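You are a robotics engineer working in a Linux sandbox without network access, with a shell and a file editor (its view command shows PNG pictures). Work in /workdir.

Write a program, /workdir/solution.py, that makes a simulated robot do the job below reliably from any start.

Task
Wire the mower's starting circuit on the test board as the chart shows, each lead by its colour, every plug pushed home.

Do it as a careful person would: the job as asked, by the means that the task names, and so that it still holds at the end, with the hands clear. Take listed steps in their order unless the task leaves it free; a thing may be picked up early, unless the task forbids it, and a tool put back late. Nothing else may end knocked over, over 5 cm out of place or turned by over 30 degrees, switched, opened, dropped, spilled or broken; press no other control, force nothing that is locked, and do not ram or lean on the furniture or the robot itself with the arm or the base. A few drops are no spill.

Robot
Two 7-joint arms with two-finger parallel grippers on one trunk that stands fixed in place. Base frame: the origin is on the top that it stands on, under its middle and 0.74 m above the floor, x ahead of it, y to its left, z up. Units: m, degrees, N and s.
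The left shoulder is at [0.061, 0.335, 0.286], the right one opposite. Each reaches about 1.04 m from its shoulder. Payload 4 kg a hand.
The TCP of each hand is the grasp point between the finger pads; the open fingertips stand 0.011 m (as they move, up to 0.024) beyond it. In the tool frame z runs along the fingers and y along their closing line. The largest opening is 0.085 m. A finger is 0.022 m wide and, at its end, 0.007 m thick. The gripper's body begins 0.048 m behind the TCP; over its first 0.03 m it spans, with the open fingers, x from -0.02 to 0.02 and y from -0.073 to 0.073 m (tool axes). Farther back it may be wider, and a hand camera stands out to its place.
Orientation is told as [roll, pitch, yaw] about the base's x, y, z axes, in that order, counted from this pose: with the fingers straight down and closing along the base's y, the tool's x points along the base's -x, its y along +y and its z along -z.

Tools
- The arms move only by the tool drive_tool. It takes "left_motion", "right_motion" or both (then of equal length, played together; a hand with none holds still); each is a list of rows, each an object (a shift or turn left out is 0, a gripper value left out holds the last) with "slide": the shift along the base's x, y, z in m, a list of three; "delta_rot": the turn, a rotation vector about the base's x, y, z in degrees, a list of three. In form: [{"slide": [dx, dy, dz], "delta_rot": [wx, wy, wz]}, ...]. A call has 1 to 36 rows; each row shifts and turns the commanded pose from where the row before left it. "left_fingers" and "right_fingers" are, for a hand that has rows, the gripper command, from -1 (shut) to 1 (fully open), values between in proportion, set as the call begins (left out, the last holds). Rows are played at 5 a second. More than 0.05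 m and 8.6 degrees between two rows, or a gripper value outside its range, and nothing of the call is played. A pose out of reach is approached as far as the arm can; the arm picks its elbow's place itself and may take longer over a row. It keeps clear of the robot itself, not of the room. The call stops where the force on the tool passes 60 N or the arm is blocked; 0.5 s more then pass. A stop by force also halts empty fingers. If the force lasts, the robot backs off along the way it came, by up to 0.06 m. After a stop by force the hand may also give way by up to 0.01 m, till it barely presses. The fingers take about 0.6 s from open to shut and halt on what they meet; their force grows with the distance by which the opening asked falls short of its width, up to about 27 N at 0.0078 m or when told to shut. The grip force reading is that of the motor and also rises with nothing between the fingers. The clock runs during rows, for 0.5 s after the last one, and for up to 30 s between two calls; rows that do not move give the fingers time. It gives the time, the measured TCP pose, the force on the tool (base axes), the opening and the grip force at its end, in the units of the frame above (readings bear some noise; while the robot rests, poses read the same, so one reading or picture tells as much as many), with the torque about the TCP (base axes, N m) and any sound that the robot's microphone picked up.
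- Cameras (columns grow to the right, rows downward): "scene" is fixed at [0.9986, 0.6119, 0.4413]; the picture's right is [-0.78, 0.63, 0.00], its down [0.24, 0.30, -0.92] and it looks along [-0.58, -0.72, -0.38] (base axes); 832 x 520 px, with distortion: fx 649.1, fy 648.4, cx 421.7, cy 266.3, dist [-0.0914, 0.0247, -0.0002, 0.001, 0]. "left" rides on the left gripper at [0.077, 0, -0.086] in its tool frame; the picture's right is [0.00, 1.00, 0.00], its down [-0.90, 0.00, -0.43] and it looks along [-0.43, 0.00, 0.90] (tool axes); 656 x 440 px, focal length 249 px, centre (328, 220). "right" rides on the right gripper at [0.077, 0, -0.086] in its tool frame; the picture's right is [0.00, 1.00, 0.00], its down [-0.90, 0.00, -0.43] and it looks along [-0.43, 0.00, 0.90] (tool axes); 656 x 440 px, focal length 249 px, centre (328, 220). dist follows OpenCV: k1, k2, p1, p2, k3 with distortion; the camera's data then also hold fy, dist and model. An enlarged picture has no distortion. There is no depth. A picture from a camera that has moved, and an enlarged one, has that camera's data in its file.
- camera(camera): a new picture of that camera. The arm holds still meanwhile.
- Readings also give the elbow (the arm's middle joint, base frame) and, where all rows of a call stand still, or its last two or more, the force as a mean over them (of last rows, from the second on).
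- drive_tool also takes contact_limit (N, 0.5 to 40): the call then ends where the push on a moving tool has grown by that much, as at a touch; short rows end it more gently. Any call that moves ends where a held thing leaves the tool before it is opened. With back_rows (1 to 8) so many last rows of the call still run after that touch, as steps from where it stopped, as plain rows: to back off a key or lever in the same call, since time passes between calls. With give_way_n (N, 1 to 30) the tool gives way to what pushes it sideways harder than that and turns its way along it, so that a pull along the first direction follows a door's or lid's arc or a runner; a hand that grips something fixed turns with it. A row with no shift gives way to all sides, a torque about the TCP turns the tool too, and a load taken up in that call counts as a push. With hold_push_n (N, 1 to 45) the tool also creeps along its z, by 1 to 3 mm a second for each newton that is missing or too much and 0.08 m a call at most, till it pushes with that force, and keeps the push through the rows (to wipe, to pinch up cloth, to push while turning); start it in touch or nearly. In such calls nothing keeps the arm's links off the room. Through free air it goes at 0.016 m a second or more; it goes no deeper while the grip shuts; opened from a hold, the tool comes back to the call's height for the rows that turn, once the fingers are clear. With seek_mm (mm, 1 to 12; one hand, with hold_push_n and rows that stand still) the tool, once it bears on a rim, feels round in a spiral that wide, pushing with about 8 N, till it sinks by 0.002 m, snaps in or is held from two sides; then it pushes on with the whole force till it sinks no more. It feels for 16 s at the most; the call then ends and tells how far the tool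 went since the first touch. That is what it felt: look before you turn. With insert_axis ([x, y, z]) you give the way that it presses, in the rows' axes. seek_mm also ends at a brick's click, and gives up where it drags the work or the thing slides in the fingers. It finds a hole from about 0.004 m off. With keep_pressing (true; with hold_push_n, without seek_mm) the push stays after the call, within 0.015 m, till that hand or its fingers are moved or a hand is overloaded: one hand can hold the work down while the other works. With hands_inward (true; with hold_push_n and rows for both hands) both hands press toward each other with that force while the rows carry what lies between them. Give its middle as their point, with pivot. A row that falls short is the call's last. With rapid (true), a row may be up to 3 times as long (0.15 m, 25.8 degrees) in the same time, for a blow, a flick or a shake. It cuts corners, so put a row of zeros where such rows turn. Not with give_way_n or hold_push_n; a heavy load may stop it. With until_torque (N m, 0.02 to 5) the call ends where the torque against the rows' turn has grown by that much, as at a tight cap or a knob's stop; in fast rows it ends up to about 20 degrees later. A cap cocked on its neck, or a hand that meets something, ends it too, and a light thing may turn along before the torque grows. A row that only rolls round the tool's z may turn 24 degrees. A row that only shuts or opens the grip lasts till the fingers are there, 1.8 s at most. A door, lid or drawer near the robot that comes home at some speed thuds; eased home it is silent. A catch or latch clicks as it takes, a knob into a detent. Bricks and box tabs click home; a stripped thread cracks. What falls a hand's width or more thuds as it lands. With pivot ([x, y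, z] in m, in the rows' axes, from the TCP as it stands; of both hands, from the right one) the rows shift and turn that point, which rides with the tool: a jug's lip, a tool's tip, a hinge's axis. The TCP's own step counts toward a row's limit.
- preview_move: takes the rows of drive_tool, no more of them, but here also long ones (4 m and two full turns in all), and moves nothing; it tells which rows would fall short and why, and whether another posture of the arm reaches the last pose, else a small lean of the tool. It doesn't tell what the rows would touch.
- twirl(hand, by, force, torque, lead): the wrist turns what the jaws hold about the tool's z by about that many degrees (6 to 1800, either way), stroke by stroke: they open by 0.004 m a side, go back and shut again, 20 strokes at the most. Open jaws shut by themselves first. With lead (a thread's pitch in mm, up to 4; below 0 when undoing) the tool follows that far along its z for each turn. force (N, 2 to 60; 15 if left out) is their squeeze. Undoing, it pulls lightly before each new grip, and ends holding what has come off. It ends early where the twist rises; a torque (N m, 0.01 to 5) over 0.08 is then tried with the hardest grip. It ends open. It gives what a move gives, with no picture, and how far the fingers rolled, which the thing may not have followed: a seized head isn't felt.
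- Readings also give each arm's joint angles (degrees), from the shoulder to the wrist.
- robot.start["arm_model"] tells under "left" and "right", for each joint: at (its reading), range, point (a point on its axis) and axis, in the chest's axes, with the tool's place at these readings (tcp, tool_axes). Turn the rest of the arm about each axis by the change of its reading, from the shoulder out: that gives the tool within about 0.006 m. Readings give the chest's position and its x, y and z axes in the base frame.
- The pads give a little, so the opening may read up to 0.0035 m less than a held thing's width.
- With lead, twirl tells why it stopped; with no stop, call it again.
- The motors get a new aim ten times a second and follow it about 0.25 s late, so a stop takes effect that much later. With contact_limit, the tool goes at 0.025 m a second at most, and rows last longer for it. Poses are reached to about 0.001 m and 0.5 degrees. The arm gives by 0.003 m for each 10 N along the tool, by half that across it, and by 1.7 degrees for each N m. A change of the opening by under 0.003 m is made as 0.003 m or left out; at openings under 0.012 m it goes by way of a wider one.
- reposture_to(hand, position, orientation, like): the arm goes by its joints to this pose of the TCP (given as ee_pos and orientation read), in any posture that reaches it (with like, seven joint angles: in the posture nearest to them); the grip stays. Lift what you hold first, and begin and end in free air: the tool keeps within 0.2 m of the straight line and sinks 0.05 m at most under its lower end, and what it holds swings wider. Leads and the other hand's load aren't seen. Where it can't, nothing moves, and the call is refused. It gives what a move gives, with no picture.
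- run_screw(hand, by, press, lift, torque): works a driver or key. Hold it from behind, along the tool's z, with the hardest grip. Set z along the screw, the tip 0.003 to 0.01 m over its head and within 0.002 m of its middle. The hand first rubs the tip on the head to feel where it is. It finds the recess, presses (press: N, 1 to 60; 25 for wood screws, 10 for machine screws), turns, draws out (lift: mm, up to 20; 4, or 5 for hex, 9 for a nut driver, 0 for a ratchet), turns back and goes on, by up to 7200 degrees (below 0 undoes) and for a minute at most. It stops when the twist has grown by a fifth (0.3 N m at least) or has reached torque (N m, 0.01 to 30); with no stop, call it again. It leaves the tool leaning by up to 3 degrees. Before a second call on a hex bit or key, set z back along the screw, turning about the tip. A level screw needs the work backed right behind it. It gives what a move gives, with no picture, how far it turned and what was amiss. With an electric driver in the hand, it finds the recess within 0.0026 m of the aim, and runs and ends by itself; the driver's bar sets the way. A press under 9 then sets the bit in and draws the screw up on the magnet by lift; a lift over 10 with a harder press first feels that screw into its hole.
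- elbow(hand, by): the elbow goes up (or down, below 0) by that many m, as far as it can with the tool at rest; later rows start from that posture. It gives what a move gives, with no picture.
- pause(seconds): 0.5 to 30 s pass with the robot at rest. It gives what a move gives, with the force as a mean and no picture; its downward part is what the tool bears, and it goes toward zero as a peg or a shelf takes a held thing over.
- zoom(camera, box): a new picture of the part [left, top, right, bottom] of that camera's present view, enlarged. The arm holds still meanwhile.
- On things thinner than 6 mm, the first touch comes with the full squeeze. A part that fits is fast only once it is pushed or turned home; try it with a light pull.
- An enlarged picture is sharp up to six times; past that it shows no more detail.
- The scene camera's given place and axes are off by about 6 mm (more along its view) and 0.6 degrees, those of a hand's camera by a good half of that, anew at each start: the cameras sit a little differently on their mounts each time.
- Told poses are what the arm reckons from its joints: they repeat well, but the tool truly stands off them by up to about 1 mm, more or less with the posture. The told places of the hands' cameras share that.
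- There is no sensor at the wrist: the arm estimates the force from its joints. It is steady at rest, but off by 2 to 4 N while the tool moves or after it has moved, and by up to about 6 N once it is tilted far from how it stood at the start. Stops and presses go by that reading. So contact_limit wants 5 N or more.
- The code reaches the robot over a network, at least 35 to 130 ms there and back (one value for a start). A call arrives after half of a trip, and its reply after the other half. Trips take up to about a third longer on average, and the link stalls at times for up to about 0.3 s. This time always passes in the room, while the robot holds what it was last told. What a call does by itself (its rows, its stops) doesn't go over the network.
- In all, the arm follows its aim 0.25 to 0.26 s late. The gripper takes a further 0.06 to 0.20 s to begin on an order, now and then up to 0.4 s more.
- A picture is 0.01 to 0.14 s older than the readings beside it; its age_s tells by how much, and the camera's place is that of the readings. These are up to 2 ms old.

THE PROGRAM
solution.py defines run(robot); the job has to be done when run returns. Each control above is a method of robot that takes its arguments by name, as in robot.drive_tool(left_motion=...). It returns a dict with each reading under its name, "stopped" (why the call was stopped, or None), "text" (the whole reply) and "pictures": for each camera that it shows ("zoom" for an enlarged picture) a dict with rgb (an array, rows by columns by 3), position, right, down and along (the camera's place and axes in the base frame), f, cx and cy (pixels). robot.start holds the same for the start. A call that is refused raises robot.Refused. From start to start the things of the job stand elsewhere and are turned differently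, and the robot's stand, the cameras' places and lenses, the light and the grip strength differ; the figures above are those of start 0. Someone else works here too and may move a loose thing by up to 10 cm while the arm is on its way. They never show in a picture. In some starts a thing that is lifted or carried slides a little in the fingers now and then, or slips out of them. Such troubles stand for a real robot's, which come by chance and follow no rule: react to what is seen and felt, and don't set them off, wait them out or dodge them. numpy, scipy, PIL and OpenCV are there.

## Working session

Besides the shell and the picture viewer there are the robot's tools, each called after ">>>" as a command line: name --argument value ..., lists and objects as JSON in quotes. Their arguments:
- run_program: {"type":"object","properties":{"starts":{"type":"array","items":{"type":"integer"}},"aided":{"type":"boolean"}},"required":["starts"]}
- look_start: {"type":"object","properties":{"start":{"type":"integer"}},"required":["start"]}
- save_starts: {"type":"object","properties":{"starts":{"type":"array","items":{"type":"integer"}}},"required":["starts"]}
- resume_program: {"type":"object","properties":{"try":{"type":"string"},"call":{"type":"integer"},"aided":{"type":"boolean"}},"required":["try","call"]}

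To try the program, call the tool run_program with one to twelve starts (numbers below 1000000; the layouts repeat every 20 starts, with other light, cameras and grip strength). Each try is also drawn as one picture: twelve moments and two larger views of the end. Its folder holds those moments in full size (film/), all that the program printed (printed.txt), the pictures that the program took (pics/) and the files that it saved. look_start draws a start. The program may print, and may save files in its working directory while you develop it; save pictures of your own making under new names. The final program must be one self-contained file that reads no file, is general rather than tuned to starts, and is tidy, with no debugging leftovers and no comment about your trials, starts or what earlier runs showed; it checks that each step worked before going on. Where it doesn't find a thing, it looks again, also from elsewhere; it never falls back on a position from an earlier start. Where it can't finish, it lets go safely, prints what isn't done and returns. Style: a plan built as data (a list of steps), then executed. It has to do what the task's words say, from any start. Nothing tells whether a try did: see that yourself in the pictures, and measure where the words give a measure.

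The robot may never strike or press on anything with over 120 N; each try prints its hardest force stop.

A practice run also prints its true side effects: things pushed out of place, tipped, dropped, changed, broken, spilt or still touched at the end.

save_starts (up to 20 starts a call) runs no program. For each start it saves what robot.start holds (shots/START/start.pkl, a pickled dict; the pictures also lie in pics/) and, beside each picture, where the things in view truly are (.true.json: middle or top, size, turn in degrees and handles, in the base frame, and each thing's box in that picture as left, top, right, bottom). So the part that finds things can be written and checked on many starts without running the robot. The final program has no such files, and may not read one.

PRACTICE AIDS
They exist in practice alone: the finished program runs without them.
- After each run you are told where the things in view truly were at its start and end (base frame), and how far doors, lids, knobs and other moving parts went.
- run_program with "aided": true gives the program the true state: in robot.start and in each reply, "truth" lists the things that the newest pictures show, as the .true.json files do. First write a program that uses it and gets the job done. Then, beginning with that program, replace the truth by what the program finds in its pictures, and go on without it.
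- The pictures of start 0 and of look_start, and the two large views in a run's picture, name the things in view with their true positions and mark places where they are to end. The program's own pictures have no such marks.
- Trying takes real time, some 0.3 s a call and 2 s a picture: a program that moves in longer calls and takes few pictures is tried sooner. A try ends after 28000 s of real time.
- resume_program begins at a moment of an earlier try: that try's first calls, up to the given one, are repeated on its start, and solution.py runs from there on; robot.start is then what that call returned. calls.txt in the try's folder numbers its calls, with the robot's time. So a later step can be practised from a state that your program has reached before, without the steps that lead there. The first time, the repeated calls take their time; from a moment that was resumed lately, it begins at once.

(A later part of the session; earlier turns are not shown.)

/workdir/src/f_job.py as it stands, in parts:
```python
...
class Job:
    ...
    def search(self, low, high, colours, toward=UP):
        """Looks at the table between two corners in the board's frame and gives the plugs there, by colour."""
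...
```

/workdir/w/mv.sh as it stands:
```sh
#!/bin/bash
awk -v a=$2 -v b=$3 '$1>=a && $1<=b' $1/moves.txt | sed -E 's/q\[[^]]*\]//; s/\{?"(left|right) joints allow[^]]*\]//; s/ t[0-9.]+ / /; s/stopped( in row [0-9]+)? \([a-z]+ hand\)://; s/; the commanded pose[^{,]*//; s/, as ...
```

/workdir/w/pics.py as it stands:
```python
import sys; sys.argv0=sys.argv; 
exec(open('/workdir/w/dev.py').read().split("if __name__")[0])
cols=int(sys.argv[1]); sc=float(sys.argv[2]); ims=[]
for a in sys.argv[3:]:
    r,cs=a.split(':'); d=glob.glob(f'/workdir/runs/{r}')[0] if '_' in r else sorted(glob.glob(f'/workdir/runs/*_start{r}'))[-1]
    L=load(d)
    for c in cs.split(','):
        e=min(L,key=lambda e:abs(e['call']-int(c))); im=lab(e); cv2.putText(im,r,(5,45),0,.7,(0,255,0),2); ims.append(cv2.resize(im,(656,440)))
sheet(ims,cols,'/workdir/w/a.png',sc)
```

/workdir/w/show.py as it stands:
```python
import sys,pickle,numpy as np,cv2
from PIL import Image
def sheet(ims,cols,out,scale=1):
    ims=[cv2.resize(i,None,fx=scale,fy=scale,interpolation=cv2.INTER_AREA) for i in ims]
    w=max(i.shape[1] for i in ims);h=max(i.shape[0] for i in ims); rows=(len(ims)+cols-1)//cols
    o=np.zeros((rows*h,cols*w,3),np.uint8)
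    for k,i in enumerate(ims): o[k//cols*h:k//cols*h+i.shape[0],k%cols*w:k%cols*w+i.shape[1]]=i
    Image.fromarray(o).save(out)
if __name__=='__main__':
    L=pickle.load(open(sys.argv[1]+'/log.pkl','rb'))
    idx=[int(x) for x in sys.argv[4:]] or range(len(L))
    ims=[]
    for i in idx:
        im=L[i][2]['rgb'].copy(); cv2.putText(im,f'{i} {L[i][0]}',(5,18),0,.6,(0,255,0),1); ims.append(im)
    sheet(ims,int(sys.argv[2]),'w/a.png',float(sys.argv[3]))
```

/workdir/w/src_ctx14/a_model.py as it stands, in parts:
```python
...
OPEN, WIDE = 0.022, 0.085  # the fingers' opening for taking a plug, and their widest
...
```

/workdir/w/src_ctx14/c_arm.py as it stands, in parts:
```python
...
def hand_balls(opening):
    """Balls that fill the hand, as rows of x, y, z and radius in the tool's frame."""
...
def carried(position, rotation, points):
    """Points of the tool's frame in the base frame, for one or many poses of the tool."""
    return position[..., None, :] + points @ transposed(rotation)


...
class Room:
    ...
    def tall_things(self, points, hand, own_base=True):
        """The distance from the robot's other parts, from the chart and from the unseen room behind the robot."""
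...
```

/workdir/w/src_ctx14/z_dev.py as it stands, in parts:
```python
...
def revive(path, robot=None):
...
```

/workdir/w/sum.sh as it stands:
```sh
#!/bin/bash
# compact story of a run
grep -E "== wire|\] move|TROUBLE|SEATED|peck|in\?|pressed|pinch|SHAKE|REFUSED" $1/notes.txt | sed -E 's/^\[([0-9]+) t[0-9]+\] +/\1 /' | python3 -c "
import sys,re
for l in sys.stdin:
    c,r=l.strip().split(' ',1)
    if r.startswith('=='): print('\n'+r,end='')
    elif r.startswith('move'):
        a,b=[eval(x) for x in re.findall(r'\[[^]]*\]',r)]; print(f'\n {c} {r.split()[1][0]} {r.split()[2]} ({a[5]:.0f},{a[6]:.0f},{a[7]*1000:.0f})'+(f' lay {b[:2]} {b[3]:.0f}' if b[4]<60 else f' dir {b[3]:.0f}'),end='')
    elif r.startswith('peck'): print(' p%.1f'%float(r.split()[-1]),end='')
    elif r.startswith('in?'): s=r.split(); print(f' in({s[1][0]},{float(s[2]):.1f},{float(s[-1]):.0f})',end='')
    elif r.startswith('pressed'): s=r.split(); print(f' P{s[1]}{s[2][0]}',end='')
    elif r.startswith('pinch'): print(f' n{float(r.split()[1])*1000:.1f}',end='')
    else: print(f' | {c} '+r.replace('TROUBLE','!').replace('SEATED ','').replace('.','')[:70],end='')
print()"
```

```bash
cd /workdir && for d in runs/0[2-4]*; do [ -f $d/notes.txt ] && grep -H "REFUSED" $d/notes.txt | cut -c1-150; done; grep -nE "^(579|656)\b" runs/041_start802/calls.txt | cut -c1-400; head -c 600 runs/041_start802/calls.txt; w/mv.sh runs/041_start802 574 590 150;  w/mv.sh runs/041_start802 652 660 150; w/mv.sh runs/041_start815 609 617 150; w/mv.sh runs/041_start809 487 496 250
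```

```text
runs/040_start709/notes.txt:[527 t882] REFUSED reposture_to reposture_to was refused: it found no way there; nothing moved
runs/040_start717/notes.txt:[191 t358] REFUSED reposture_to reposture_to was refused: it found no way there; nothing moved
runs/040_start717/notes.txt:[233 t438] REFUSED reposture_to reposture_to was refused: it found no way there; nothing moved
runs/040_start717/notes.txt:[266 t491] REFUSED reposture_to reposture_to was refused: it found no way there; nothing moved
runs/041_start802/notes.txt:[579 t1025] REFUSED reposture_to reposture_to was refused: it found no way there; nothing moved
runs/041_start802/notes.txt:[656 t1162] REFUSED reposture_to reposture_to was refused: it found no way there; nothing moved
runs/041_start815/notes.txt:[613 t1076] REFUSED reposture_to reposture_to was refused: it found no way there; nothing moved
579:579 1025.8 s drive_tool
656:656 1163.9 s reposture_to
1 1.3 s drive_tool
2 2.3 s drive_tool
3 2.3 s camera
4 6.7 s reposture_to
5 9.8 s reposture_to
6 12.9 s reposture_to
7 16.9 s reposture_to
8 17.0 s zoom
9 24.8 s reposture_to
10 29.7 s reposture_to
11 29.7 s camera
12 30.5 s zoom
13 33.7 s reposture_to
14 36.1 s reposture_to
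15 38.4 s reposture_to
16 41.6 s reposture_to
17 43.8 s reposture_to
18 46.7 s reposture_to
19 49.0 s reposture_to
20 49.0 s zoom
21 51.3 s reposture_to
22 55.7 s reposture_to
23 60.1 s reposture_to
24 62.2 s reposture_to
25 62.2 s zoom
26 62.3 s zoom
27 64.2 s reposture_to
28 68.9 s reposture_to
29 70.2 s reposture_to
30 574 drive right [0.271, -0.4672, 0.1219] [0.0, 52.9, -75.4] F[0.8, 0.4, 2.5] op 0.0116 42.0    , 'stops so far': 2}
576 repos right [0.2597, -0.4551, 0.2151] [-0.2, 40.3, -92.4] F[1.3, 0.1, 1.0] op 0.0116 41.3  [ 0. -0.  1.  0. -0.  0.  0.]  {'stops so far': 2}
577 repos right [0.2285, -0.4041, 0.2286] [-0.1, 27.3, -109.3] F[-0.6, -0.2, 1.5] op 0.0116 41.8  [-2. -0. -1. -0.  0.  0.  0.]  {'stops so far': 2}
578 repos right [0.1995, -0.3518, 0.2313] [0.1, 14.5, -126.3] F[-0.1, 0.0, 1.6] op 0.0116 41.6  [-3.  0. -2. -0. -1.  0.  1.]  {'stops so far': 2}
580 drive right [0.1988, -0.3519, 0.2513] [0.1, 14.6, -126.3] F[0.5, 0.3, 1.0] op 0.0116 41.1    , 'stops so far': 2}
581 repos right [0.1993, -0.3521, 0.2309] [0.1, 14.6, -126.3] F[0.2, 1.0, 1.4] op 0.0116 42.2  [-4.  0. -3. -0. -1.  1.  2.]  {'stops so far': 2}
582 repos right [0.2278, -0.4042, 0.2291] [0.0, 27.1, -109.3] F[1.2, 0.9, 0.2] op 0.0116 41.7  [-5.  0. -5. -0. -0.  0.  0.]  {'stops so far': 2}
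583 repos right [0.26, -0.4554, 0.2152] [0.1, 40.2, -92.4] F[0.5, 0.8, 3.0] op 0.0116 41.4  [ 0. -0.  0. -0.  0.  0.  0.]  {'stops so far': 2}
584 repos right [0.2708, -0.4673, 0.1212] [-0.1, 52.8, -75.5] F[1.5, 0.5, 3.8] op 0.0116 41.4  [ 1. -0.  1. -0. -1.  0.  1.]  {'stops so far': 2}
585 drive right [0.2713, -0.4679, 0.0961] [0.0, 53.2, -75.0] F[1.5, -0.9, 3.2] op 0.0116 41.6    , 'stops so far': 2}
586 drive right [0.2713, -0.4672, 0.0842] [0.0, 53.0, -75.0] F[1.0, -0.2, 0.9] op 0.0116 41.5    the force on the tool changed by as much as was asked
587 drive right [0.2712, -0.4669, 0.0854] [0.0, 53.0, -75.0] F[1.1, -0.1, 3.7] op 0.0224 0.0    , 'stops so far': 2}
588 drive right [0.2858, -0.5208, 0.1876] [0.0, 52.9, -75.1] F[1.3, 0.1, 3.6] op 0.0224 0.0    , 'stops so far': 2}
589 drive right [0.2858, -0.5207, 0.1873] [0.0, 53.0, -75.0] F[1.4, 0.2, 3.6] op 0.0224 0.3    , 'stops so far': 2}
590 drive right [0.2812, -0.5027, 0.1967] [0.2, -0.1, -74.9] F[-0.2, 1.6, -1.1] op 0.0224 0.1    , 'stops so far': 2}
652 drive left [0.171, -0.3399, 0.0975] [0.5, 67.0, 45.6] F[-1.0, -1.6, 1.3] op 0.0116 42.0    , 'stops so far': 2}
653 drive left [0.1704, -0.3393, 0.1371] [0.5, 67.0, 45.6] F[-1.7, -2.1, 0.2] op 0.0116 41.7    , 'heard': 'pop', 'stops so far': 2}
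655 repos left [0.165, -0.3375, 0.2146] [0.1, 57.1, 60.1] F[-1.5, -2.5, -1.6] op 0.0116 41.8  [ 2. -0.  3. -0. -1.  1. -0.]  {'stops so far': 2}
657 drive left [0.1661, -0.3377, 0.234] [0.1, 57.1, 60.0] F[-1.3, -2.6, 0.2] op 0.0116 42.3    , 'stops so far': 2}
658 repos left [0.1661, -0.3377, 0.2142] [0.2, 57.2, 60.2] F[-1.6, -3.3, 0.3] op 0.0116 41.9  [ 2. -0.  3.  0. -1.  1. -0.]  {'stops so far': 2}
659 repos left [0.1709, -0.3393, 0.1369] [0.6, 67.2, 45.6] F[-2.5, -2.7, 0.7] op 0.0116 41.7  [ 1. -0.  2.  0. -2.  1.  0.]  {'stops so far': 2}
660 drive left [0.1708, -0.3392, 0.1127] [0.0, 66.8, 45.1] F[-2.0, -2.1, 0.1] op 0.0116 41.2    , 'stops so far': 2}
609 drive left [0.1661, -0.2365, 0.0994] [-0.5, 59.9, 60.0] F[2.1, -2.0, 0.6] op 0.0116 25.6    }
610 drive left [0.1664, -0.236, 0.1402] [-0.5, 59.9, 60.0] F[3.8, -0.5, 0.8] op 0.0116 25.7    , 'heard': 'pop'}
612 repos left [0.1593, -0.2357, 0.2165] [0.1, 49.8, 76.5] F[2.4, -1.4, 0.3] op 0.0116 26.1  [ 1. -0.  1.  0. -2. -1.  2.]  
614 drive left [0.1606, -0.2359, 0.236] [0.0, 49.8, 76.5] F[2.6, -1.2, -0.1] op 0.0116 25.2    }
615 repos left [0.1593, -0.2354, 0.2158] [0.1, 49.8, 76.6] F[2.9, -2.3, 0.4] op 0.0116 25.7  [ 0. -0.  0.  0. -1. -0.  1.]  
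616 repos left [0.1662, -0.2362, 0.1413] [-0.5, 59.7, 59.8] F[3.0, -1.6, 0.7] op 0.0116 25.8  [ 0.  0.  1.  0. -1. -1.  1.]  
617 drive left [0.1665, -0.2357, 0.1143] [-0.3, 60.1, 60.0] F[2.9, -2.5, 1.3] op 0.0116 25.8    }
487 repos left [0.186, -0.2407, 0.1593] [-0.1, -3.4, 93.7] F[0.2, 0.5, -1.6] op 0.0116 37.8  [ 1.  0.  1. -0. -1.  0.  0.]  
488 repos left [0.2016, -0.276, 0.2127] [-1.6, 7.0, 88.9] F[-0.4, -4.7, -19.8] op 0.0116 37.6  [-1. -2.  1.  1. -3. -1.  3.]  
489 drive left [0.2008, -0.2751, 0.2508] [0.2, 9.1, 88.3] F[-0.1, 0.5, -5.8] op 0.0116 37.8    , 'heard': 'pop'}
490 repos left [0.1866, -0.2405, 0.1593] [0.0, -3.1, 93.8] F[-0.2, 1.0, 1.0] op 0.0116 38.0  [-0.  0. -0. -1.  0.  1. -0.]  
491 repos left [0.1834, -0.2361, 0.0663] [-0.1, -16.8, 99.2] F[-0.8, -0.3, 1.0] op 0.0116 37.9  [ 0. -0.  0.  0. -0. -0.  0.]  
492 drive left [0.1863, -0.2376, 0.0424] [0.1, -16.0, 99.1] F[-1.3, 1.6, 0.4] op 0.0116 37.8    }
493 drive left [0.1851, -0.2389, 0.0296] [0.1, -16.6, 99.6] F[-2.2, -0.1, 3.2] op 0.0116 37.9    }
494 drive left [0.1866, -0.2375, 0.0276] [0.1, -16.6, 99.6] F[-1.5, 1.4, 0.4] op 0.0223 0.1    }
495 drive left [0.1897, -0.2581, 0.1543] [0.1, -16.6, 99.6] F[-1.4, 0.6, 0.1] op 0.0223 0.0    }
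496 drive left [0.1897, -0.2579, 0.1538] [0.1, -16.6, 99.6] F[-1.5, 0.6, -0.1] op 0.0223 0.0    }
```

```bash
cd /workdir && w/mv.sh runs/041_start807 352 368 230; echo; w/mv.sh runs/041_start812 778 795 230; echo; w/sum.sh runs/040_start717 | cut -c1-330;  w/mv.sh runs/040_start717 186 192 200; python3 w/pics.py 3 0.75 807:352,356,369 812:768,779,783
```

```text
352 drive left [0.2135, -0.2507, 0.0434] [-0.2, -23.5, -29.9] F[2.3, 2.1, -1.8] op 0.0223 0.1    , 'stops so far': 1}
353 drive left [0.2148, -0.2502, 0.0273] [0.3, -23.6, -30.1] F[0.8, 3.9, -1.9] op 0.0223 0.1    , 'stops so far': 1}
354 drive left [0.2149, -0.2502, 0.0273] [0.3, -23.6, -30.1] F[0.8, 4.0, -1.9] op 0.012 30.2    , 'stops so far': 1}
355 drive left [0.215, -0.2508, 0.0673] [0.3, -23.6, -30.1] F[1.2, 1.6, -2.6] op 0.012 30.0    , 'stops so far': 1}
357 repos left [0.2282, -0.2549, 0.1026] [0.6, -18.9, -24.3] F[0.6, 2.5, -1.5] op 0.0 21.4  [ -3.  -0.   0. -11. -15.  14.  12.]  the held thing left the tool{'stops so far': 1, 'stopped (left hand)': 'the held thing left the tool
358 drive left [0.2273, -0.2535, 0.1202] [0.7, -18.8, -24.4] F[1.8, 1.9, -2.5] op 0.0 21.7    , 'stops so far': 1}
359 repos left [0.2148, -0.2511, 0.066] [0.5, -23.5, -30.4] F[2.1, 3.2, -2.8] op 0.0 21.6  [-1. -0. -1.  0.  2.  0. -1.]  {'stops so far': 1}
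360 drive left [0.2146, -0.2504, 0.0431] [-0.1, -21.5, -29.6] F[0.4, 1.4, -1.3] op 0.0 21.3    , 'stops so far': 1}
361 drive left [0.214, -0.2509, 0.0318] [-0.2, -21.6, -30.2] F[-0.3, 1.7, 3.9] op 0.0 21.7    , 'stops so far': 1}
362 drive left [0.214, -0.2508, 0.0321] [0.0, -21.5, -30.2] F[-0.3, 1.6, -2.6] op 0.0221 0.0    , 'stops so far': 1}
363 drive left [0.1919, -0.2374, 0.1538] [-0.1, -21.5, -30.2] F[0.1, 2.1, -4.3] op 0.0221 0.1    , 'stops so far': 1}
364 drive left [0.1918, -0.2373, 0.1533] [0.0, -21.5, -30.2] F[-0.1, 2.1, -3.9] op 0.0221 0.1    , 'stops so far': 1}
365 drive left [0.1995, -0.2421, 0.1557] [-0.1, 0.1, -30.3] F[-0.7, 1.6, -3.1] op 0.0221 0.0    , 'stops so far': 1}
366 drive left [0.1995, -0.242, 0.1555] [-0.1, 0.1, -30.3] F[-0.7, 1.7, -3.2] op 0.0852 0.0    , 'stops so far': 1}
367 drive left [0.1996, -0.2418, 0.2156] [-0.1, 0.1, -30.3] F[1.2, 2.4, -3.9] op 0.0852 0.2    , 'stops so far': 1}
368 drive left [0.1995, -0.2419, 0.2158] [-0.1, 0.1, -30.3] F[1.3, 2.2, -4.2] op 0.0216 0.1    , 'stops so far': 1}

779 drive left [0.4234, -0.289, 0.044] [0.2, -29.8, -11.6] F[-1.2, -1.5, -0.7] op 0.022 0.2    }
780 drive left [0.4235, -0.2898, 0.0282] [0.2, -29.8, -11.1] F[0.7, -1.9, 0.4] op 0.022 0.0    }
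781 drive left [0.4235, -0.2898, 0.0281] [0.2, -29.8, -11.1] F[0.8, -1.8, 0.3] op 0.0119 31.2    }
782 drive left [0.4232, -0.2898, 0.0677] [0.2, -29.7, -11.0] F[1.2, -0.9, -1.1] op 0.0119 31.5    }
784 repos left [0.4284, -0.2805, 0.1583] [-0.2, -15.7, -5.1] F[-0.7, 0.3, -0.3] op 0.0 24.9  [ 1.  0.  3. -1. -2.  1.  1.]  the held thing left the tool{'heard': 'thud', 'stopped (left hand)': 'the held thing left the tool; the co
785 drive left [0.4282, -0.2802, 0.1778] [-0.2, -15.7, -5.1] F[0.1, -0.5, -2.2] op 0.0 24.7    }
786 repos left [0.4227, -0.2896, 0.0675] [0.4, -29.8, -11.1] F[0.1, -1.9, -0.8] op 0.0 25.3  [ 0. -0.  0.  0. -0. -0.  0.]  
787 drive left [0.4231, -0.2898, 0.0424] [-0.3, -28.1, -11.0] F[-0.1, -0.6, -0.3] op 0.0 25.1    }
788 drive left [0.4222, -0.2896, 0.0301] [0.2, -28.4, -11.2] F[1.8, -1.2, 2.2] op 0.0 25.0    }
789 drive left [0.4217, -0.2898, 0.0301] [0.4, -28.1, -11.5] F[0.1, -1.7, 3.0] op 0.0215 0.2    }
790 drive left [0.3896, -0.2848, 0.1504] [0.3, -28.1, -11.4] F[0.0, 0.3, -1.8] op 0.022 0.0    }
791 drive left [0.3895, -0.2847, 0.1496] [0.4, -28.1, -11.4] F[-0.1, 0.3, -1.7] op 0.022 0.2    }
792 drive left [0.4005, -0.286, 0.1539] [-0.2, 0.0, -11.0] F[-0.6, -0.1, -0.8] op 0.022 0.1    }
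793 drive left [0.4005, -0.286, 0.1532] [-0.2, 0.0, -11.0] F[-0.6, 0.0, -0.9] op 0.0853 0.2    }
794 drive left [0.3999, -0.2854, 0.1979] [-0.4, -0.1, -11.0] F[0.2, 0.4, -1.8] op 0.0853 0.0    {'left hand out of reach, approached as far as the arm can': 'row 4 (row 4: joint 4 at its end (1 is at the shoulder); short by 0.016 
795 drive left [0.3999, -0.2853, 0.1977] [-0.4, -0.1, -11.0] F[0.3, 0.4, -1.7] op 0.0215 0.0    }


== wire the yellow lead
 99 r 3.3 (0,180,0) lay [0.271, -0.049] 15
 132 r 2.2 (23,180,0) dir 0 p6.0 P10- in(T,7.8,0) P22s n8.8 | 169 solenoid COIL [1 0 0]
 175 r 4.8 (48,0,0) dir 270 | 191 REFUSED reposture_to reposture_to was refused: it found no way there;  | 199 SHAKE True None | 204 ! reposture_to was refused: it found no way there; nothing moved
 214 r 4.8 (48,0,0) dir 255 | 233 REFUSED reposture_to reposture_to was refused: it found no way there;  | 241 SHAKE True None | 246 ! reposture_to was refused: it found no way there; nothing moved
 251 r 5.3 (48,0,0) dir 255 | 266 REFUSED reposture_to reposture_to was refused: it found no way there;  | 274 SHAKE True None | 279 ! reposture_to was refused: it found no way there; nothing moved
 287 l 5.5 (0,180,0) lay [0.372, -0.249] 64
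 325 r 3.2 (15,180,0) dir 45 | 332 ! its plug lies askew
 332 r 1.6 (23,180,0) dir 15 p9.3 in(T,9.0,0) P22s n9.2 | 367 switch START [ 1 -0  0]
== wire the red lead
 374 r 1.7 (30,180,0) dir 15 p4.8 P10- in(T,6.7,2) P22s n9.2 | 415 battery + [ 1 -0  0]
 422 r 3 (30,180,0) dir 0 p-4.4 p-4.2 p-4.3 p-4.2 p2.0 P10- | 478 SHAKE True None | 483 ! its plug slipped out of the fingers | 504 ! no loose plug of it was found | 526 ! no loose plug of it was found
 526 r 2.8 (30,180,0) lay [0.372, -0.369] 90
 605 r 14.5 (0,0,0) lay [0.146, -0.736] -96 | 626 SHAKE True None | 631 ! the right arm didn't get there | 691 ! neither its plug nor its cord can be gripped
 697 r 4.5 (-20,180,0) lay [0.133, -0.789] -87 | 704 ! its plug isn't where it was seen
186 drive right [0.1207, -0.1875, 0.0261] [-0.1, 46.9, -13.7] F[-2.5, -0.2, 1.9] op 0.0117 38.3    }
187 drive right [0.1207, -0.1878, 0.0659] [-0.1, 46.9, -13.7] F[0.1, 0.1, -0.8] op 0.0117 37.8    }
189 repos right [0.1207, -0.197, 0.1577] [0.0, 34.6, 1.5] F[0.1, -0.5, 0.5] op 0.0117 38.2  [-0.  2. -2. -0.  2. -1. -3.]  
190 repos right [0.1459, -0.2612, 0.2323] [0.0, 21.9, 16.0] F[-0.7, -0.8, 0.7] op 0.0117 37.1  [ 1.  2. -1.  0.  1. -1. -3.]  
192 drive right [0.1456, -0.2611, 0.2523] [0.0, 21.9, 16.0] F[-1.1, -1.6, -1.0] op 0.0117 38.4    }
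```

View /workdir/w/a.png

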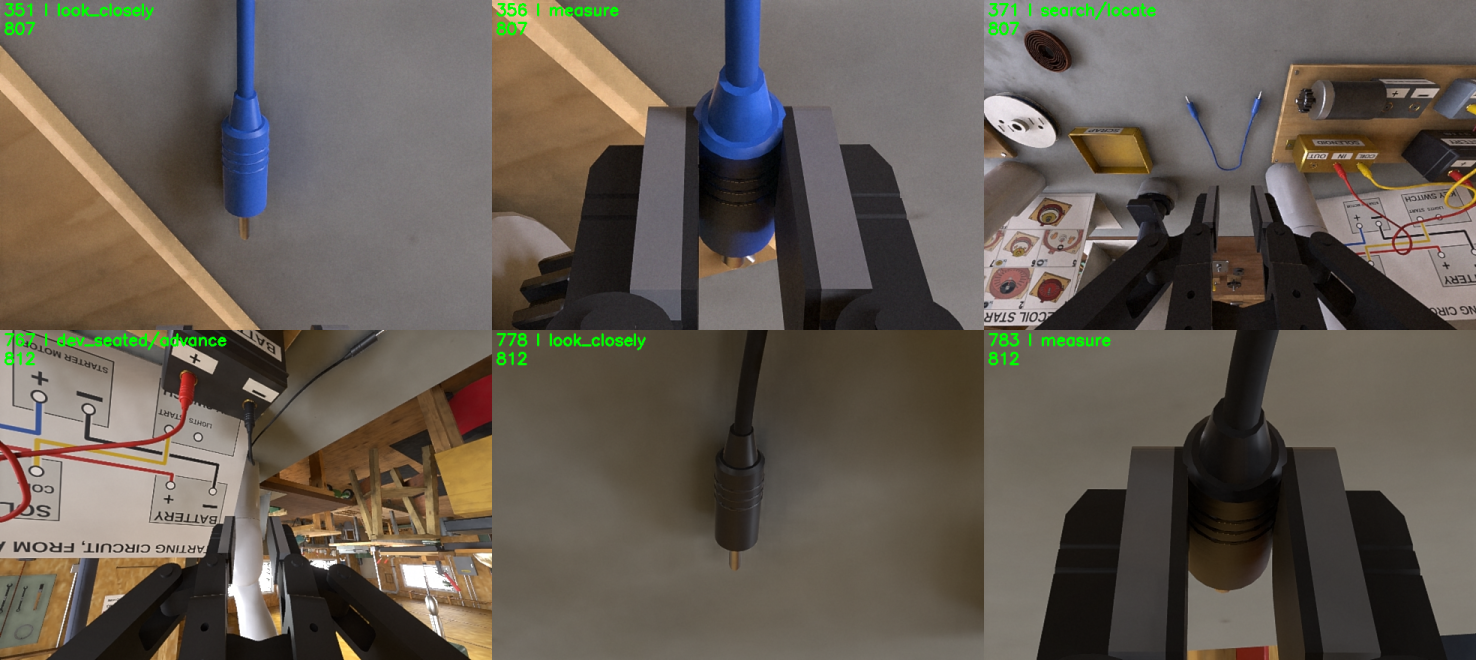

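```bash
cd /workdir && w/mv.sh runs/041_start809 408 423 330; echo; awk -F'[][ ]' '($2>=383 && $2<=440) || ($2>=505 && $2<=535)' runs/041_start804/notes.txt | grep -v load | cut -c1-190; python3 w/pics.py 3 0.75 809:402,410,419 804:393,403,405,411,413,517
```

```text
408 repos left [0.2969, -0.1859, 0.2902] [-14.4, -11.6, 61.7] F[-0.9, 1.2, 0.7] op 0.0223 0.0  [-0. -0. -0.  0.  0.  0. -0.]  
409 repos left [0.2399, -0.1897, 0.0927] [-0.2, -22.3, 45.4] F[0.3, 0.1, 1.9] op 0.0223 0.0  [-0.  0.  0. -0. -0.  0.  0.]  
411 drive left [0.2664, -0.2139, 0.0919] [0.5, -22.2, 45.2] F[-0.8, 2.0, 1.3] op 0.0223 0.0    }
413 drive left [0.2663, -0.2141, 0.0568] [0.0, -25.8, 45.5] F[-0.5, 2.0, 1.4] op 0.0223 0.5    {'left hand out of reach, approached as far as the arm can': 'row 3 (row 3: the arm would meet the other arm; short by 0.005 m and 0.0 degrees)', }
414 drive left [0.2664, -0.2141, 0.057] [0.0, -25.7, 45.5] F[-0.4, 2.0, 1.5] op 0.0223 0.1    }
415 drive left [0.2663, -0.2134, 0.0706] [0.0, -25.7, 45.5] F[0.2, 1.3, 0.7] op 0.0223 0.0    }
416 drive left [0.2861, -0.1943, 0.043] [0.0, -26.4, 45.5] F[1.3, 1.5, 0.8] op 0.0223 0.2    }
417 drive left [0.2858, -0.1947, 0.0271] [0.0, -25.8, 45.4] F[-0.3, 3.2, 1.4] op 0.0223 0.0    }
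418 drive left [0.2747, -0.2054, 0.0272] [0.0, -25.8, 45.5] F[1.2, 3.0, 0.5] op 0.0223 0.1    }
420 drive left [0.2747, -0.2054, 0.0272] [0.0, -25.8, 45.5] F[1.0, 2.9, 0.4] op 0.0223 0.0    }
421 drive left [0.2746, -0.2055, 0.0274] [0.0, -26.3, 45.5] F[1.0, 1.9, 0.9] op 0.0119 37.7    }
422 drive left [0.2751, -0.2059, 0.0671] [0.0, -26.3, 45.5] F[0.4, 1.3, 1.7] op 0.0119 37.7    }

[383 t670] SEATED solenoid OUT [0. 0. 0.]
[397 t696]    found blue TRUE 0.75 0.75 0.61 [-0.033, 0.234, 0.006] 46 3.4
[397 t696]    option motor + 0 2.4 right
[397 t696] move right 2.4 [0.379, 0.135, 0.006, 46.0, 1.0, 15.0, 180.0, 0.0] [0.466, -0.047, 0.074, -60.0, 90.0, 15.0, 180.0, 0.0]
[407 t719] close [] 0.53 [ 3.4769 -0.4052  4.5272]
[407 t719]    lying 0.53 err(along,y,w) [-0.4 -0.2  0.3] tilt 70.9 true tilt 71 yaw 123.0 z 0.009
[407 t719] TROUBLE its plug lies askew
[407 t719]    option motor + 0 2.2 right
[407 t719] move right 2.2 [0.382, 0.134, 0.011, 52.0, 19.0, 37.0, 180.0, 0.0] [0.466, -0.047, 0.074, -30.0, 90.0, 37.0, 180.0, 0.0]
[413 t726] close [] 0.35 [ 1.7774  1.5559 -1.569 ]
[413 t726] TROUBLE its plug isn't where it was seen
[423 t744]    found blue TRUE 0.67 0.66 0.62 [-0.066, 0.22, 0.006] 52 7.1
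[424 t744]    found blue FALSE 0.53 0.62 0.31 [-0.14, 0.102, 0.006] 95 120.3
[424 t744]    option motor + 0 inf None
[424 t744]    option None 4.5 inf None
[438 t786] trace [[3, 3, 3, 3, 3, 0, 0, 0, 0, 0, 0, 0, 0, 0, 0, 10, 10, 10, 10, 0, 0, 0, 0, 0], [3, 3, 3, 3, 3, 0, 0, 5, 7, 9, 10, 10, 10, 10, 10, 10, 10, 10, 10, 10, 10, 10, 10, 10], [3, 3,
[438 t786] handles []
[438 t786] TROUBLE neither its plug nor its cord can be gripped
[438 t786] move left 2 [0.356, 0.046, 0.087, 45.0, 90.0, 30.0, 180.0, 0.0] [0.292, 0.281, 0.006, 180.0, 0.0, 30.0, 180.0, 0.0]
[505 t919] SEATED solenoid OUT [0. 0. 0.]
[510 t926]    found blue TRUE 0.59 0.62 0.63 [-0.093, 0.262, 0.006] 126 0.9
[510 t926]    option motor + 0 3.6 left
[510 t926] move left 3.6 [0.32, 0.163, 0.006, 133.0, 1.0, 37.0, 180.0, 0.0] [0.466, -0.047, 0.074, 75.0, 90.0, 37.0, 180.0, 0.0]
[517 t940] close [0.65] 0.37 [-1.2399  1.4669 -0.5703]
[517 t940]    lying 0.37 err(along,y,w) [ 1.  -3.4 -0.8] tilt 88.7 true tilt 90 yaw 36.0 z 0.006
[519 t945]    gap mm 9.792
[522 t949]    gap mm 10.09
[524 t956] SHAKE True None
[529 t965] TROUBLE there is no room for the fingers beside its plug
[533 t968]    found blue TRUE 0.7 0.7 0.53 [-0.086, 0.272, 0.006] 166 1.1
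[533 t968]    option motor + 0 2.8 right
[533 t968] move right 2.8 [0.326, 0.173, 0.006, 173.0, 2.0, 37.0, 180.0, 0.0] [0.466, -0.047, 0.074, 255.0, 90.0, 37.0, 180.0, 0.0]
```

View /workdir/w/a.png

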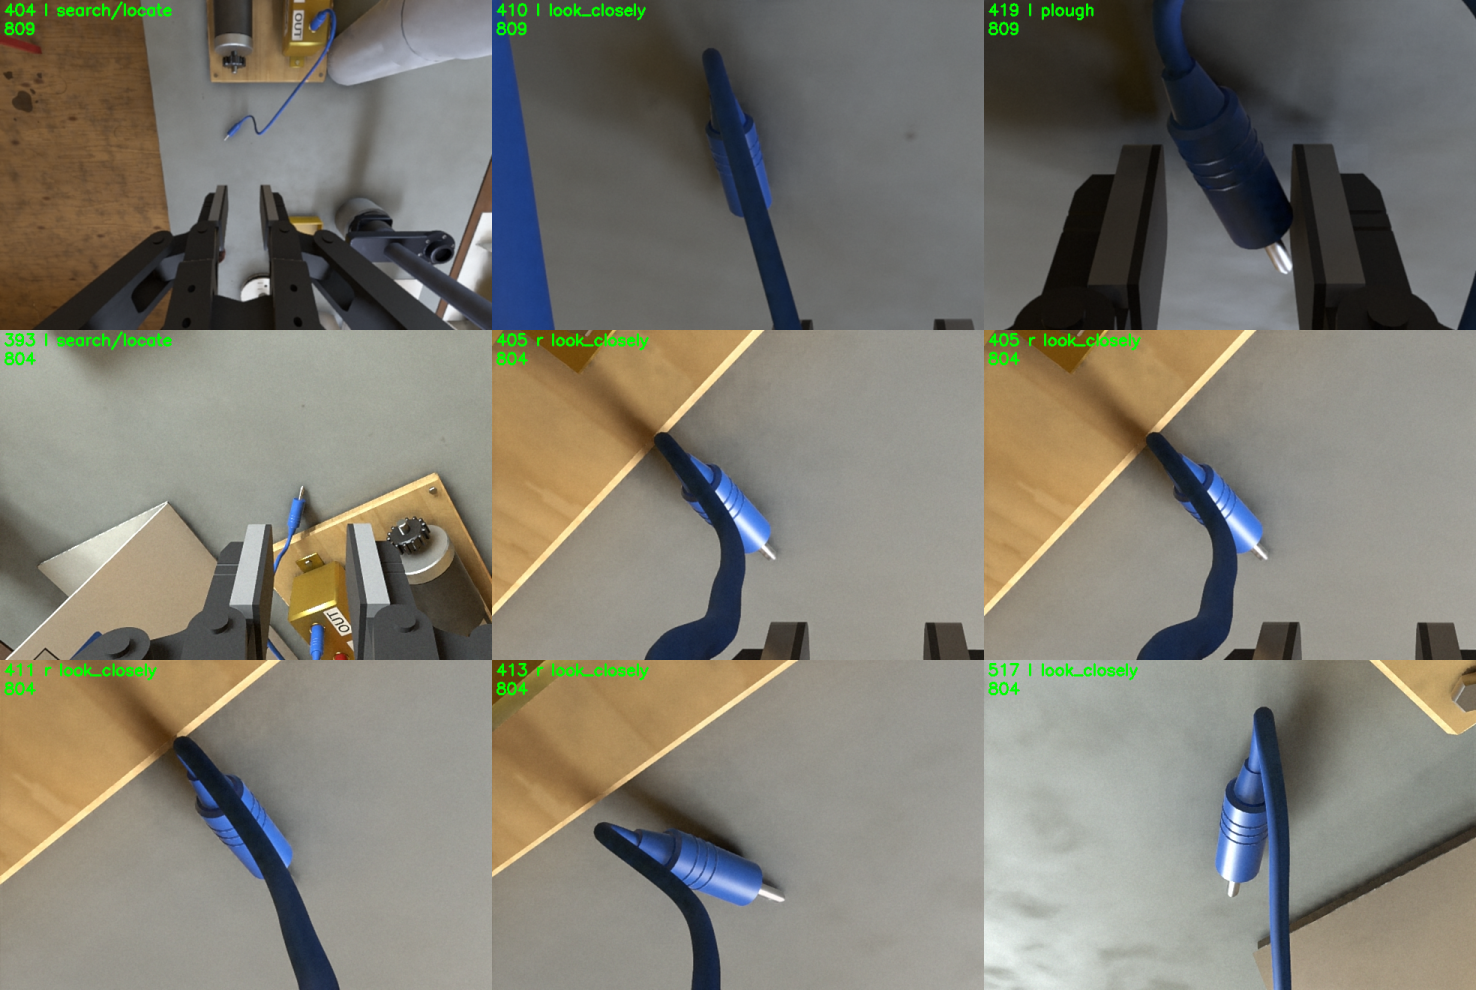

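```bash
cd /workdir && cat > w/t56.py <<'EOF'
exec(open('/workdir/w/dev.py').read().split("if __name__")[0])
import re
rows=[]
for d in sorted(glob.glob('runs/0[34]*')):
    if not os.path.exists(d+'/moves.txt') or not glob.glob(d+'/state_*.pkl'): continue
    try: _,job=revive(sorted(glob.glob(d+'/state_*.pkl'),key=lambda s:int(s.split('_')[-1][:-4]))[-1])
    except Exception as e: continue
    room=job.room; room.chart=None
    for l in open(d+'/moves.txt'):
        m=re.match(r'(\d+) t[\d.]+ (\w+) (\w+) \[([^\]]*)\] \[([^\]]*)\]',l)
        if not m or int(m.group(1))<80: continue
        p=np.array(m.group(4).split(','),float); R=Rotation.from_euler('xyz',np.array(m.group(5).split(','),float),degrees=True).as_matrix()*[-1,1,-1]
        b=hand_balls(OPEN); c=carried(p,R,b[:,:3]); t=room.tall_things(c,m.group(3))-b[:,3]
        meet=re.search(r'would meet[^;]*',l)
        if meet or t.min()<0.022: rows.append((t.min(),d[-12:],m.group(1),m.group(3),t.argmin(),p,meet.group(0) if meet else ''))
rows.sort(key=lambda r:r[0])
for r in rows:
    if r[-1]: print('MEET',round(r[0],3),*r[1:])
seen=set()
for r in rows:
    k=(r[1],int(r[2])//30)
    if not r[-1] and k not in seen: seen.add(k); print(round(r[0],3),*r[1:])
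EOF
python3 w/t56.py | head -70
python3 - <<'EOF'
import re,glob,numpy as np
E=[]
for f in glob.glob('/workdir/runs/0[34]*/notes.txt'):
    plan=None
    for l in open(f):
        m=re.search(r'\] move \w+ \S+ \[([^\]]*)\]',l)
        if m: plan=float(m.group(1).split(',')[4])
        m=re.search(r'lying ([\d.]+) err.*tilt ([\d.]+) true tilt (\d+)',l)
        if m: E.append((plan,90-float(m.group(2)),90-int(m.group(3)),float(m.group(1))))
E=np.array(E); print(len(E))
for lo,hi in (0,2),(2,4),(4,7),(7,12),(12,30):
    s=(E[:,1]>=lo)&(E[:,1]<hi); print(lo,hi,s.sum(),'true',np.percentile(E[s,2],[5,25,50,75,95]),'plan',np.percentile(E[s,0],[5,50,95]))
EOF
```

```text
MEET 0.001 041_start809 413 left 29 [ 0.2663 -0.2141  0.0568] would meet the other arm
MEET 0.003 041_start808 865 left 11 [ 0.0792 -0.2546  0.0556] would meet the robot's body
MEET 0.005 040_start707 430 left 23 [ 0.1991 -0.2173  0.151 ] would meet the other arm
-0.007 041_start809 1125 left 29 [ 0.179  -0.1916  0.0265] 
-0.005 040_start705 247 right 29 [ 0.1315 -0.4878  0.1817] 
-0.003 041_start809 1187 left 29 [ 0.1788 -0.1914  0.0655] 
0.002 041_start809 414 left 29 [ 0.2664 -0.2141  0.057 ] 
0.003 041_start809 139 left 29 [ 0.2174 -0.2     0.0923] 
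0.003 041_start808 866 left 11 [ 0.0801 -0.255   0.0281] 
0.003 041_start808 914 left 0 [ 0.1445 -0.3232  0.4613] 
0.003 033_start435 528 left 15 [ 0.138  -0.2495  0.1242] 
0.004 033_start435 555 left 15 [ 0.1561 -0.256   0.1222] 
0.005 040_start707 431 left 23 [ 0.1991 -0.2172  0.1506] 
0.005 040_start705 978 left 9 [ 0.0251 -0.2034  0.0755] 
0.006 041_start809 1262 left 6 [ 0.1646 -0.256   0.092 ] 
0.006 041_start805 566 left 29 [ 0.2032 -0.1946  0.0292] 
0.007 041_start809 464 left 29 [ 0.2573 -0.2225  0.1167] 
0.007 033_start435 494 left 15 [ 0.1455 -0.2371  0.1574] 
0.007 040_start705 233 right 29 [ 0.1455 -0.4644  0.1103] 
0.007 041_start807 153 left 29 [ 0.2018 -0.2077  0.0275] 
0.009 040_start719 363 left 19 [ 0.1832 -0.208   0.0928] 
0.009 041_start810 160 left 29 [ 0.1894 -0.1886  0.0914] 
0.009 041_start810 378 left 29 [ 0.2665 -0.2599  0.0424] 
0.01 041_start809 979 left 4 [ 0.1599 -0.3384  0.3369] 
0.01 041_start807 142 left 23 [ 0.176 -0.183  0.091] 
0.01 041_start809 422 left 29 [ 0.2751 -0.2059  0.0671] 
0.01 040_start714 367 left 6 [ 0.19   -0.3097  0.0761] 
0.01 041_start805 518 left 27 [ 0.2015 -0.2881  0.148 ] 
0.011 041_start808 870 left 11 [ 0.0862 -0.2478  0.0769] 
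0.012 040_start718 470 left 23 [ 0.1598 -0.173   0.0926] 
0.012 041_start809 686 left 0 [ 0.1521 -0.3185  0.4613] 
0.012 040_start705 527 left 4 [ 0.1559 -0.3429  0.2802] 
0.012 041_start802 162 left 29 [ 0.2275 -0.1756  0.0917] 
0.014 041_start802 498 left 23 [ 0.188  -0.2343  0.036 ] 
0.014 040_start606 252 left 10 [ 0.1218 -0.2698  0.1038] 
0.014 041_start806 425 left 19 [ 0.2208 -0.2197  0.0913] 
0.014 033_start507 419 left 10 [ 0.0801 -0.2465  0.0907] 
0.015 040_start717 480 right 23 [ 0.2156 -0.3492  0.2251] 
0.015 041_start809 1015 left 21 [ 0.1311 -0.2448  0.1472] 
0.016 033_start507 421 left 0 [ 0.1161 -0.2562  0.0906] 
0.016 041_start810 428 left 29 [ 0.23   -0.2299  0.0918] 
0.017 040_start606 675 left 29 [ 0.2288 -0.213   0.0271] 
0.017 041_start808 234 left 29 [ 0.2167 -0.19    0.153 ] 
0.017 041_start806 135 left 29 [ 0.2399 -0.1784  0.0923] 
0.017 041_start809 557 left 9 [ 0.1703 -0.2472  0.1469] 
0.018 040_start707 417 left 23 [ 0.21   -0.2109  0.0926] 
0.018 040_start707 1188 left 0 [ 0.165  -0.3411  0.3377] 
0.018 041_start808 138 left 29 [ 0.1929 -0.1537  0.0928] 
0.019 040_start707 587 left 0 [ 0.1678 -0.3421  0.335 ] 
0.019 041_start808 1127 right 5 [ 0.1773 -0.2862  0.2376] 
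0.019 040_start705 738 left 0 [ 0.1676 -0.3441  0.3379] 
0.019 041_start802 581 right 16 [ 0.1993 -0.3521  0.2309] 
0.019 040_start606 622 left 19 [ 0.2386 -0.2431  0.0911] 
0.021 041_start809 487 left 9 [ 0.186  -0.2407  0.1593] 
0.021 037_start435 1066 right 19 [ 0.1541 -0.1275  0.0265] 
0.022 041_start809 889 left 21 [ 0.1698 -0.2554  0.0902] 
0.022 041_start809 721 left 0 [ 0.149  -0.2872  0.1413] 
377
0 2 239 true [0.0 0.0 0.0 0.0 1.0999999999999943] plan [-3.0 0.0 2.0]Traceback (most recent call last):
  File "<stdin>", line 12, in <module>
    return _quantile_unchecked(
        a, q, axis, out, overwrite_input, method, keepdims, weights)
    return _ureduce(a,
                    func=_quantile_ureduce_func,
    ...<5 lines>...
                    overwrite_input=overwrite_input,
                    method=method)
    r = func(a, **kwargs)
    result = _quantile(arr,
                       quantiles=q,
    ...<2 lines>...
                       out=out,
                       weights=wgt)
    arr.partition(
    ~~~~~~~~~~~~~^
        np.unique(np.concatenate(([0, -1],
        ^^^^^^^^^^^^^^^^^^^^^^^^^^^^^^^^^^
    ...<2 lines>...
                                  ))),
                                  ^^^^
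        axis=0)
        ^^^^^^^
TypeError: '<' not supported between instances of 'NoneType' and 'float'
```

```bash
cd /workdir && python3 - <<'EOF'
import re,glob,numpy as np
E=[]
for f in glob.glob('/workdir/runs/0[34]*/notes.txt'):
    plan=0
    for l in open(f):
        m=re.search(r'\] move \w+ \S+ \[([^\]]*)\]',l)
        if m: plan=float(m.group(1).split(',')[4])
        m=re.search(r'lying ([\d.]+) err.*tilt ([\d.]+) true tilt (\d+)',l)
        if m: E.append((plan,90-float(m.group(2)),90-int(m.group(3)),float(m.group(1))))
E=np.array(E); print(len(E))
for lo,hi in (0,2),(2,4),(4,7),(7,12),(12,30):
    s=(E[:,1]>=lo)&(E[:,1]<hi); print(lo,hi,s.sum(),'true',np.percentile(E[s,2],[5,25,50,75,95]),'plan',np.percentile(E[s,0],[5,50,95]))
s=np.abs(E[:,2])<2; print('level: plan',np.percentile(E[s,0],[2,16,50,84,98]))
s=E[:,2]>8; print('tilted: plan',np.sort(E[s,0]))
EOF
awk -F'[][ ]' '($2>=504 && $2<=660)' runs/041_start812/notes.txt | grep -v -E "load|settle|prior" | cut -c1-190; python3 w/pics.py 4 0.6 812:508,515,517,521,523,527,534,536,565,590,592,608
```

```text
377
0 2 239 true [0.  0.  0.  0.  1.1] plan [-3.  0.  2.]
2 4 35 true [0.  0.  0.  2.5 5.3] plan [-2.3  0.   3.3]
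4 7 27 true [ 0.   4.   5.   6.  14.1] plan [-1.7  2.   7.7]
7 12 35 true [-8.6  7.   9.  11.  14.1] plan [-3.3  2.  10.3]
12 30 41 true [15. 18. 19. 19. 24.] plan [-3.  3. 20.]
level: plan [-4. -2.  0.  1.  3.]
tilted: plan [-4. -3. -3. -2. -2. -2. -2. -1. -1. -1. -0.  0.  0.  1.  1.  1.  1.  1.
  1.  1.  1.  1.  1.  1.  1.  1.  1.  1.  2.  2.  2.  2.  2.  2.  2.  3.
  3.  3.  8.  9.  9.  9.  9. 10. 10. 10. 11. 11. 13. 16. 16. 16. 17. 17.
 18. 18. 18. 18. 18. 18. 18. 18. 18. 18. 18. 20. 20. 23.]
[504 t863] SEATED solenoid OUT [0. 1. 0.]
[512 t878]    found blue TRUE 0.78 0.8 0.69 [0.027, 0.226, 0.006] 60 3.7
[512 t878]    option motor + 0 inf None
[512 t878]    option None 4.5 1.5 left
[512 t878] move left 1.5 [0.44, 0.227, 0.006, 67.0, 0.0, -40.0, 180.0, 0.0] [0.412, 0.341, 0.006, 75.0, 0.0, -40.0, 180.0, 0.0]
[518 t891] close [0.83] 0.43 [1.6113 1.139  3.064 ]
[518 t891]    lying 0.43 err(along,y,w) [-0.  -0.2 -0.6] tilt 82.0 true tilt 71 yaw 9.0 z 0.009
[518 t891] TROUBLE its plug lies askew
[518 t891]    option motor + 0 inf None
[518 t891]    option None 4.5 1.1 left
[518 t891] move left 1.1 [0.441, 0.228, 0.009, 61.0, 8.0, -40.0, 180.0, 0.0] [0.412, 0.341, 0.006, 75.0, 0.0, -40.0, 180.0, 0.0]
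[524 t902] close [] 0.23 [-3.4761 -8.4208  0.6195]
[524 t902] TROUBLE its plug isn't where it was seen
[531 t915]    found blue TRUE 0.79 0.79 0.64 [0.047, 0.231, 0.006] 23 3.9
[531 t915]    option motor + 0 inf None
[531 t915]    option None 4.5 1.7 left
[531 t915] move left 1.7 [0.459, 0.231, 0.006, 23.0, 2.0, -25.0, 0.0, 0.0] [0.472, 0.301, 0.006, 30.0, 0.0, -25.0, 0.0, 0.0]
[537 t927] close [0.81, 0.8] 0.69 [ 1.8052 -0.5961  3.2786]
[537 t927]    lying 0.69 err(along,y,w) [-0.5  0.3  1.2] tilt 72.3 true tilt 71 yaw 106.0 z 0.009
[537 t927] TROUBLE its plug lies askew
[537 t927]    option motor + 0 inf None
[537 t927]    option None 4.5 1.6 left
[537 t927] move left 1.6 [0.461, 0.231, 0.009, 34.0, 18.0, -20.0, 180.0, 0.0] [0.432, 0.321, 0.006, 30.0, 0.0, -20.0, 180.0, 0.0]
[544 t945] close [0.8] 0.48 [-0.0165  0.7024 -1.1458]
[544 t945]    lying 0.48 err(along,y,w) [ 0.1  0.5 -2.1] tilt 72.9 true tilt 71 yaw 106.0 z 0.009
[546 t950]    gap mm 1.204
[549 t954]    held 1.41 err(along,y,w) [ 0.3 -0.2 -1.1] tilt 74.1 true tilt 73 yaw 111.0 z 0.049
[567 t985]    found blue TRUE 0.78 0.82 0.66 [0.023, 0.31, 0.006] 61 2
[568 t985]    found blue FALSE 0.56 0.55 0.35 [-0.053, 0.179, 0.018] 20 74.2
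[569 t985]    found blue FALSE 0.56 0.56 0.44 [-0.067, 0.171, 0.018] -156 70.5
[569 t985]    option motor + 0 2.2 right
[569 t985] move right 2.2 [0.435, 0.311, 0.006, 54.0, 1.0, 41.0, 0.0, 0.0] [0.466, 0.053, 0.074, -45.0, 90.0, 41.0, 0.0, 0.0]
[579 t1008] close [0.87, 0.85] 0.58 [ 4.1032  1.4997 -3.6522]
[579 t1008]    lying 0.58 err(along,y,w) [ 2.7 -0.   4.8] tilt 87.7 true tilt 84 yaw -20.0 z 0.007
[581 t1013]    gap mm 4.384
[584 t1018]    gap mm 2.684
[587 t1024]    gap mm 0.08354
[589 t1030]    ploughed 0.07 err(along,y,w) [56.9 13.2  3.9] tilt 88.6 true tilt 71 yaw -6.0 z 0.009
[593 t1040] SHAKE True None
[598 t1050] TROUBLE the fingers shut to 0.0000 m, which isn't a plug alone
[598 t1050] move left 2.4 [0.356, 0.145, 0.087, 75.0, 90.0, 30.0, 180.0, 0.0035] [0.272, 0.38, 0.006, 195.0, 0.0, 30.0, 180.0, 0.0035]
[612 t1101] SHAKE True None
[617 t1111] TROUBLE the fingers shut to 0.0023 m, which isn't a plug alone
[617 t1111] move left 0.2 [0.356, 0.145, 0.101, 0.0, 90.0, 60.0, 180.0, 0.0] [0.356, 0.145, 0.101, 0.0, 90.0, 60.0, 180.0, 0.0]
[625 t1126]    pinch 0.0119 19.3
[628 t1130]    pinch 0.0093 0
[634 t1141]    found blue TRUE 0.76 0.8 0.58 [-0.014, 0.261, 0.006] 54 3.5
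[634 t1141]    option motor + 0 3.7 right
[634 t1141] move right 3.7 [0.399, 0.262, 0.006, 47.0, 1.0, 30.0, 180.0, 0.0035] [0.466, 0.053, 0.074, -45.0, 90.0, 30.0, 180.0, 0.0035]
[645 t1165] close [0.62, 0.64] 0.63 [-1.1125 -1.9648  6.0375]
[645 t1165]    lying 0.63 err(along,y,w) [-1.4 -0.2  1.3] tilt 71.7 true tilt 72 yaw 163.0 z 0.009
[645 t1165] TROUBLE its plug lies askew
[645 t1165]    option motor + 0 2.4 right
[645 t1165] move right 2.4 [0.398, 0.26, 0.012, 58.0, 18.0, 41.0, 0.0, 0.0] [0.466, 0.053, 0.074, -60.0, 90.0, 41.0, 0.0, 0.0]
[652 t1180] close [0.86, 0.84] 0.7 [ 1.5597  0.7226 -1.5826]
[652 t1180]    lying 0.7 err(along,y,w) [ 0.5  1.  -0.3] tilt 71.6 true tilt 72 yaw 163.0 z 0.009
[654 t1185]    gap mm 0.3522
[657 t1189]    held 1.52 err(along,y,w) [-0.2  1.2 -0.6] tilt 70.8 true tilt 72 yaw 163.0 z 0.049
```

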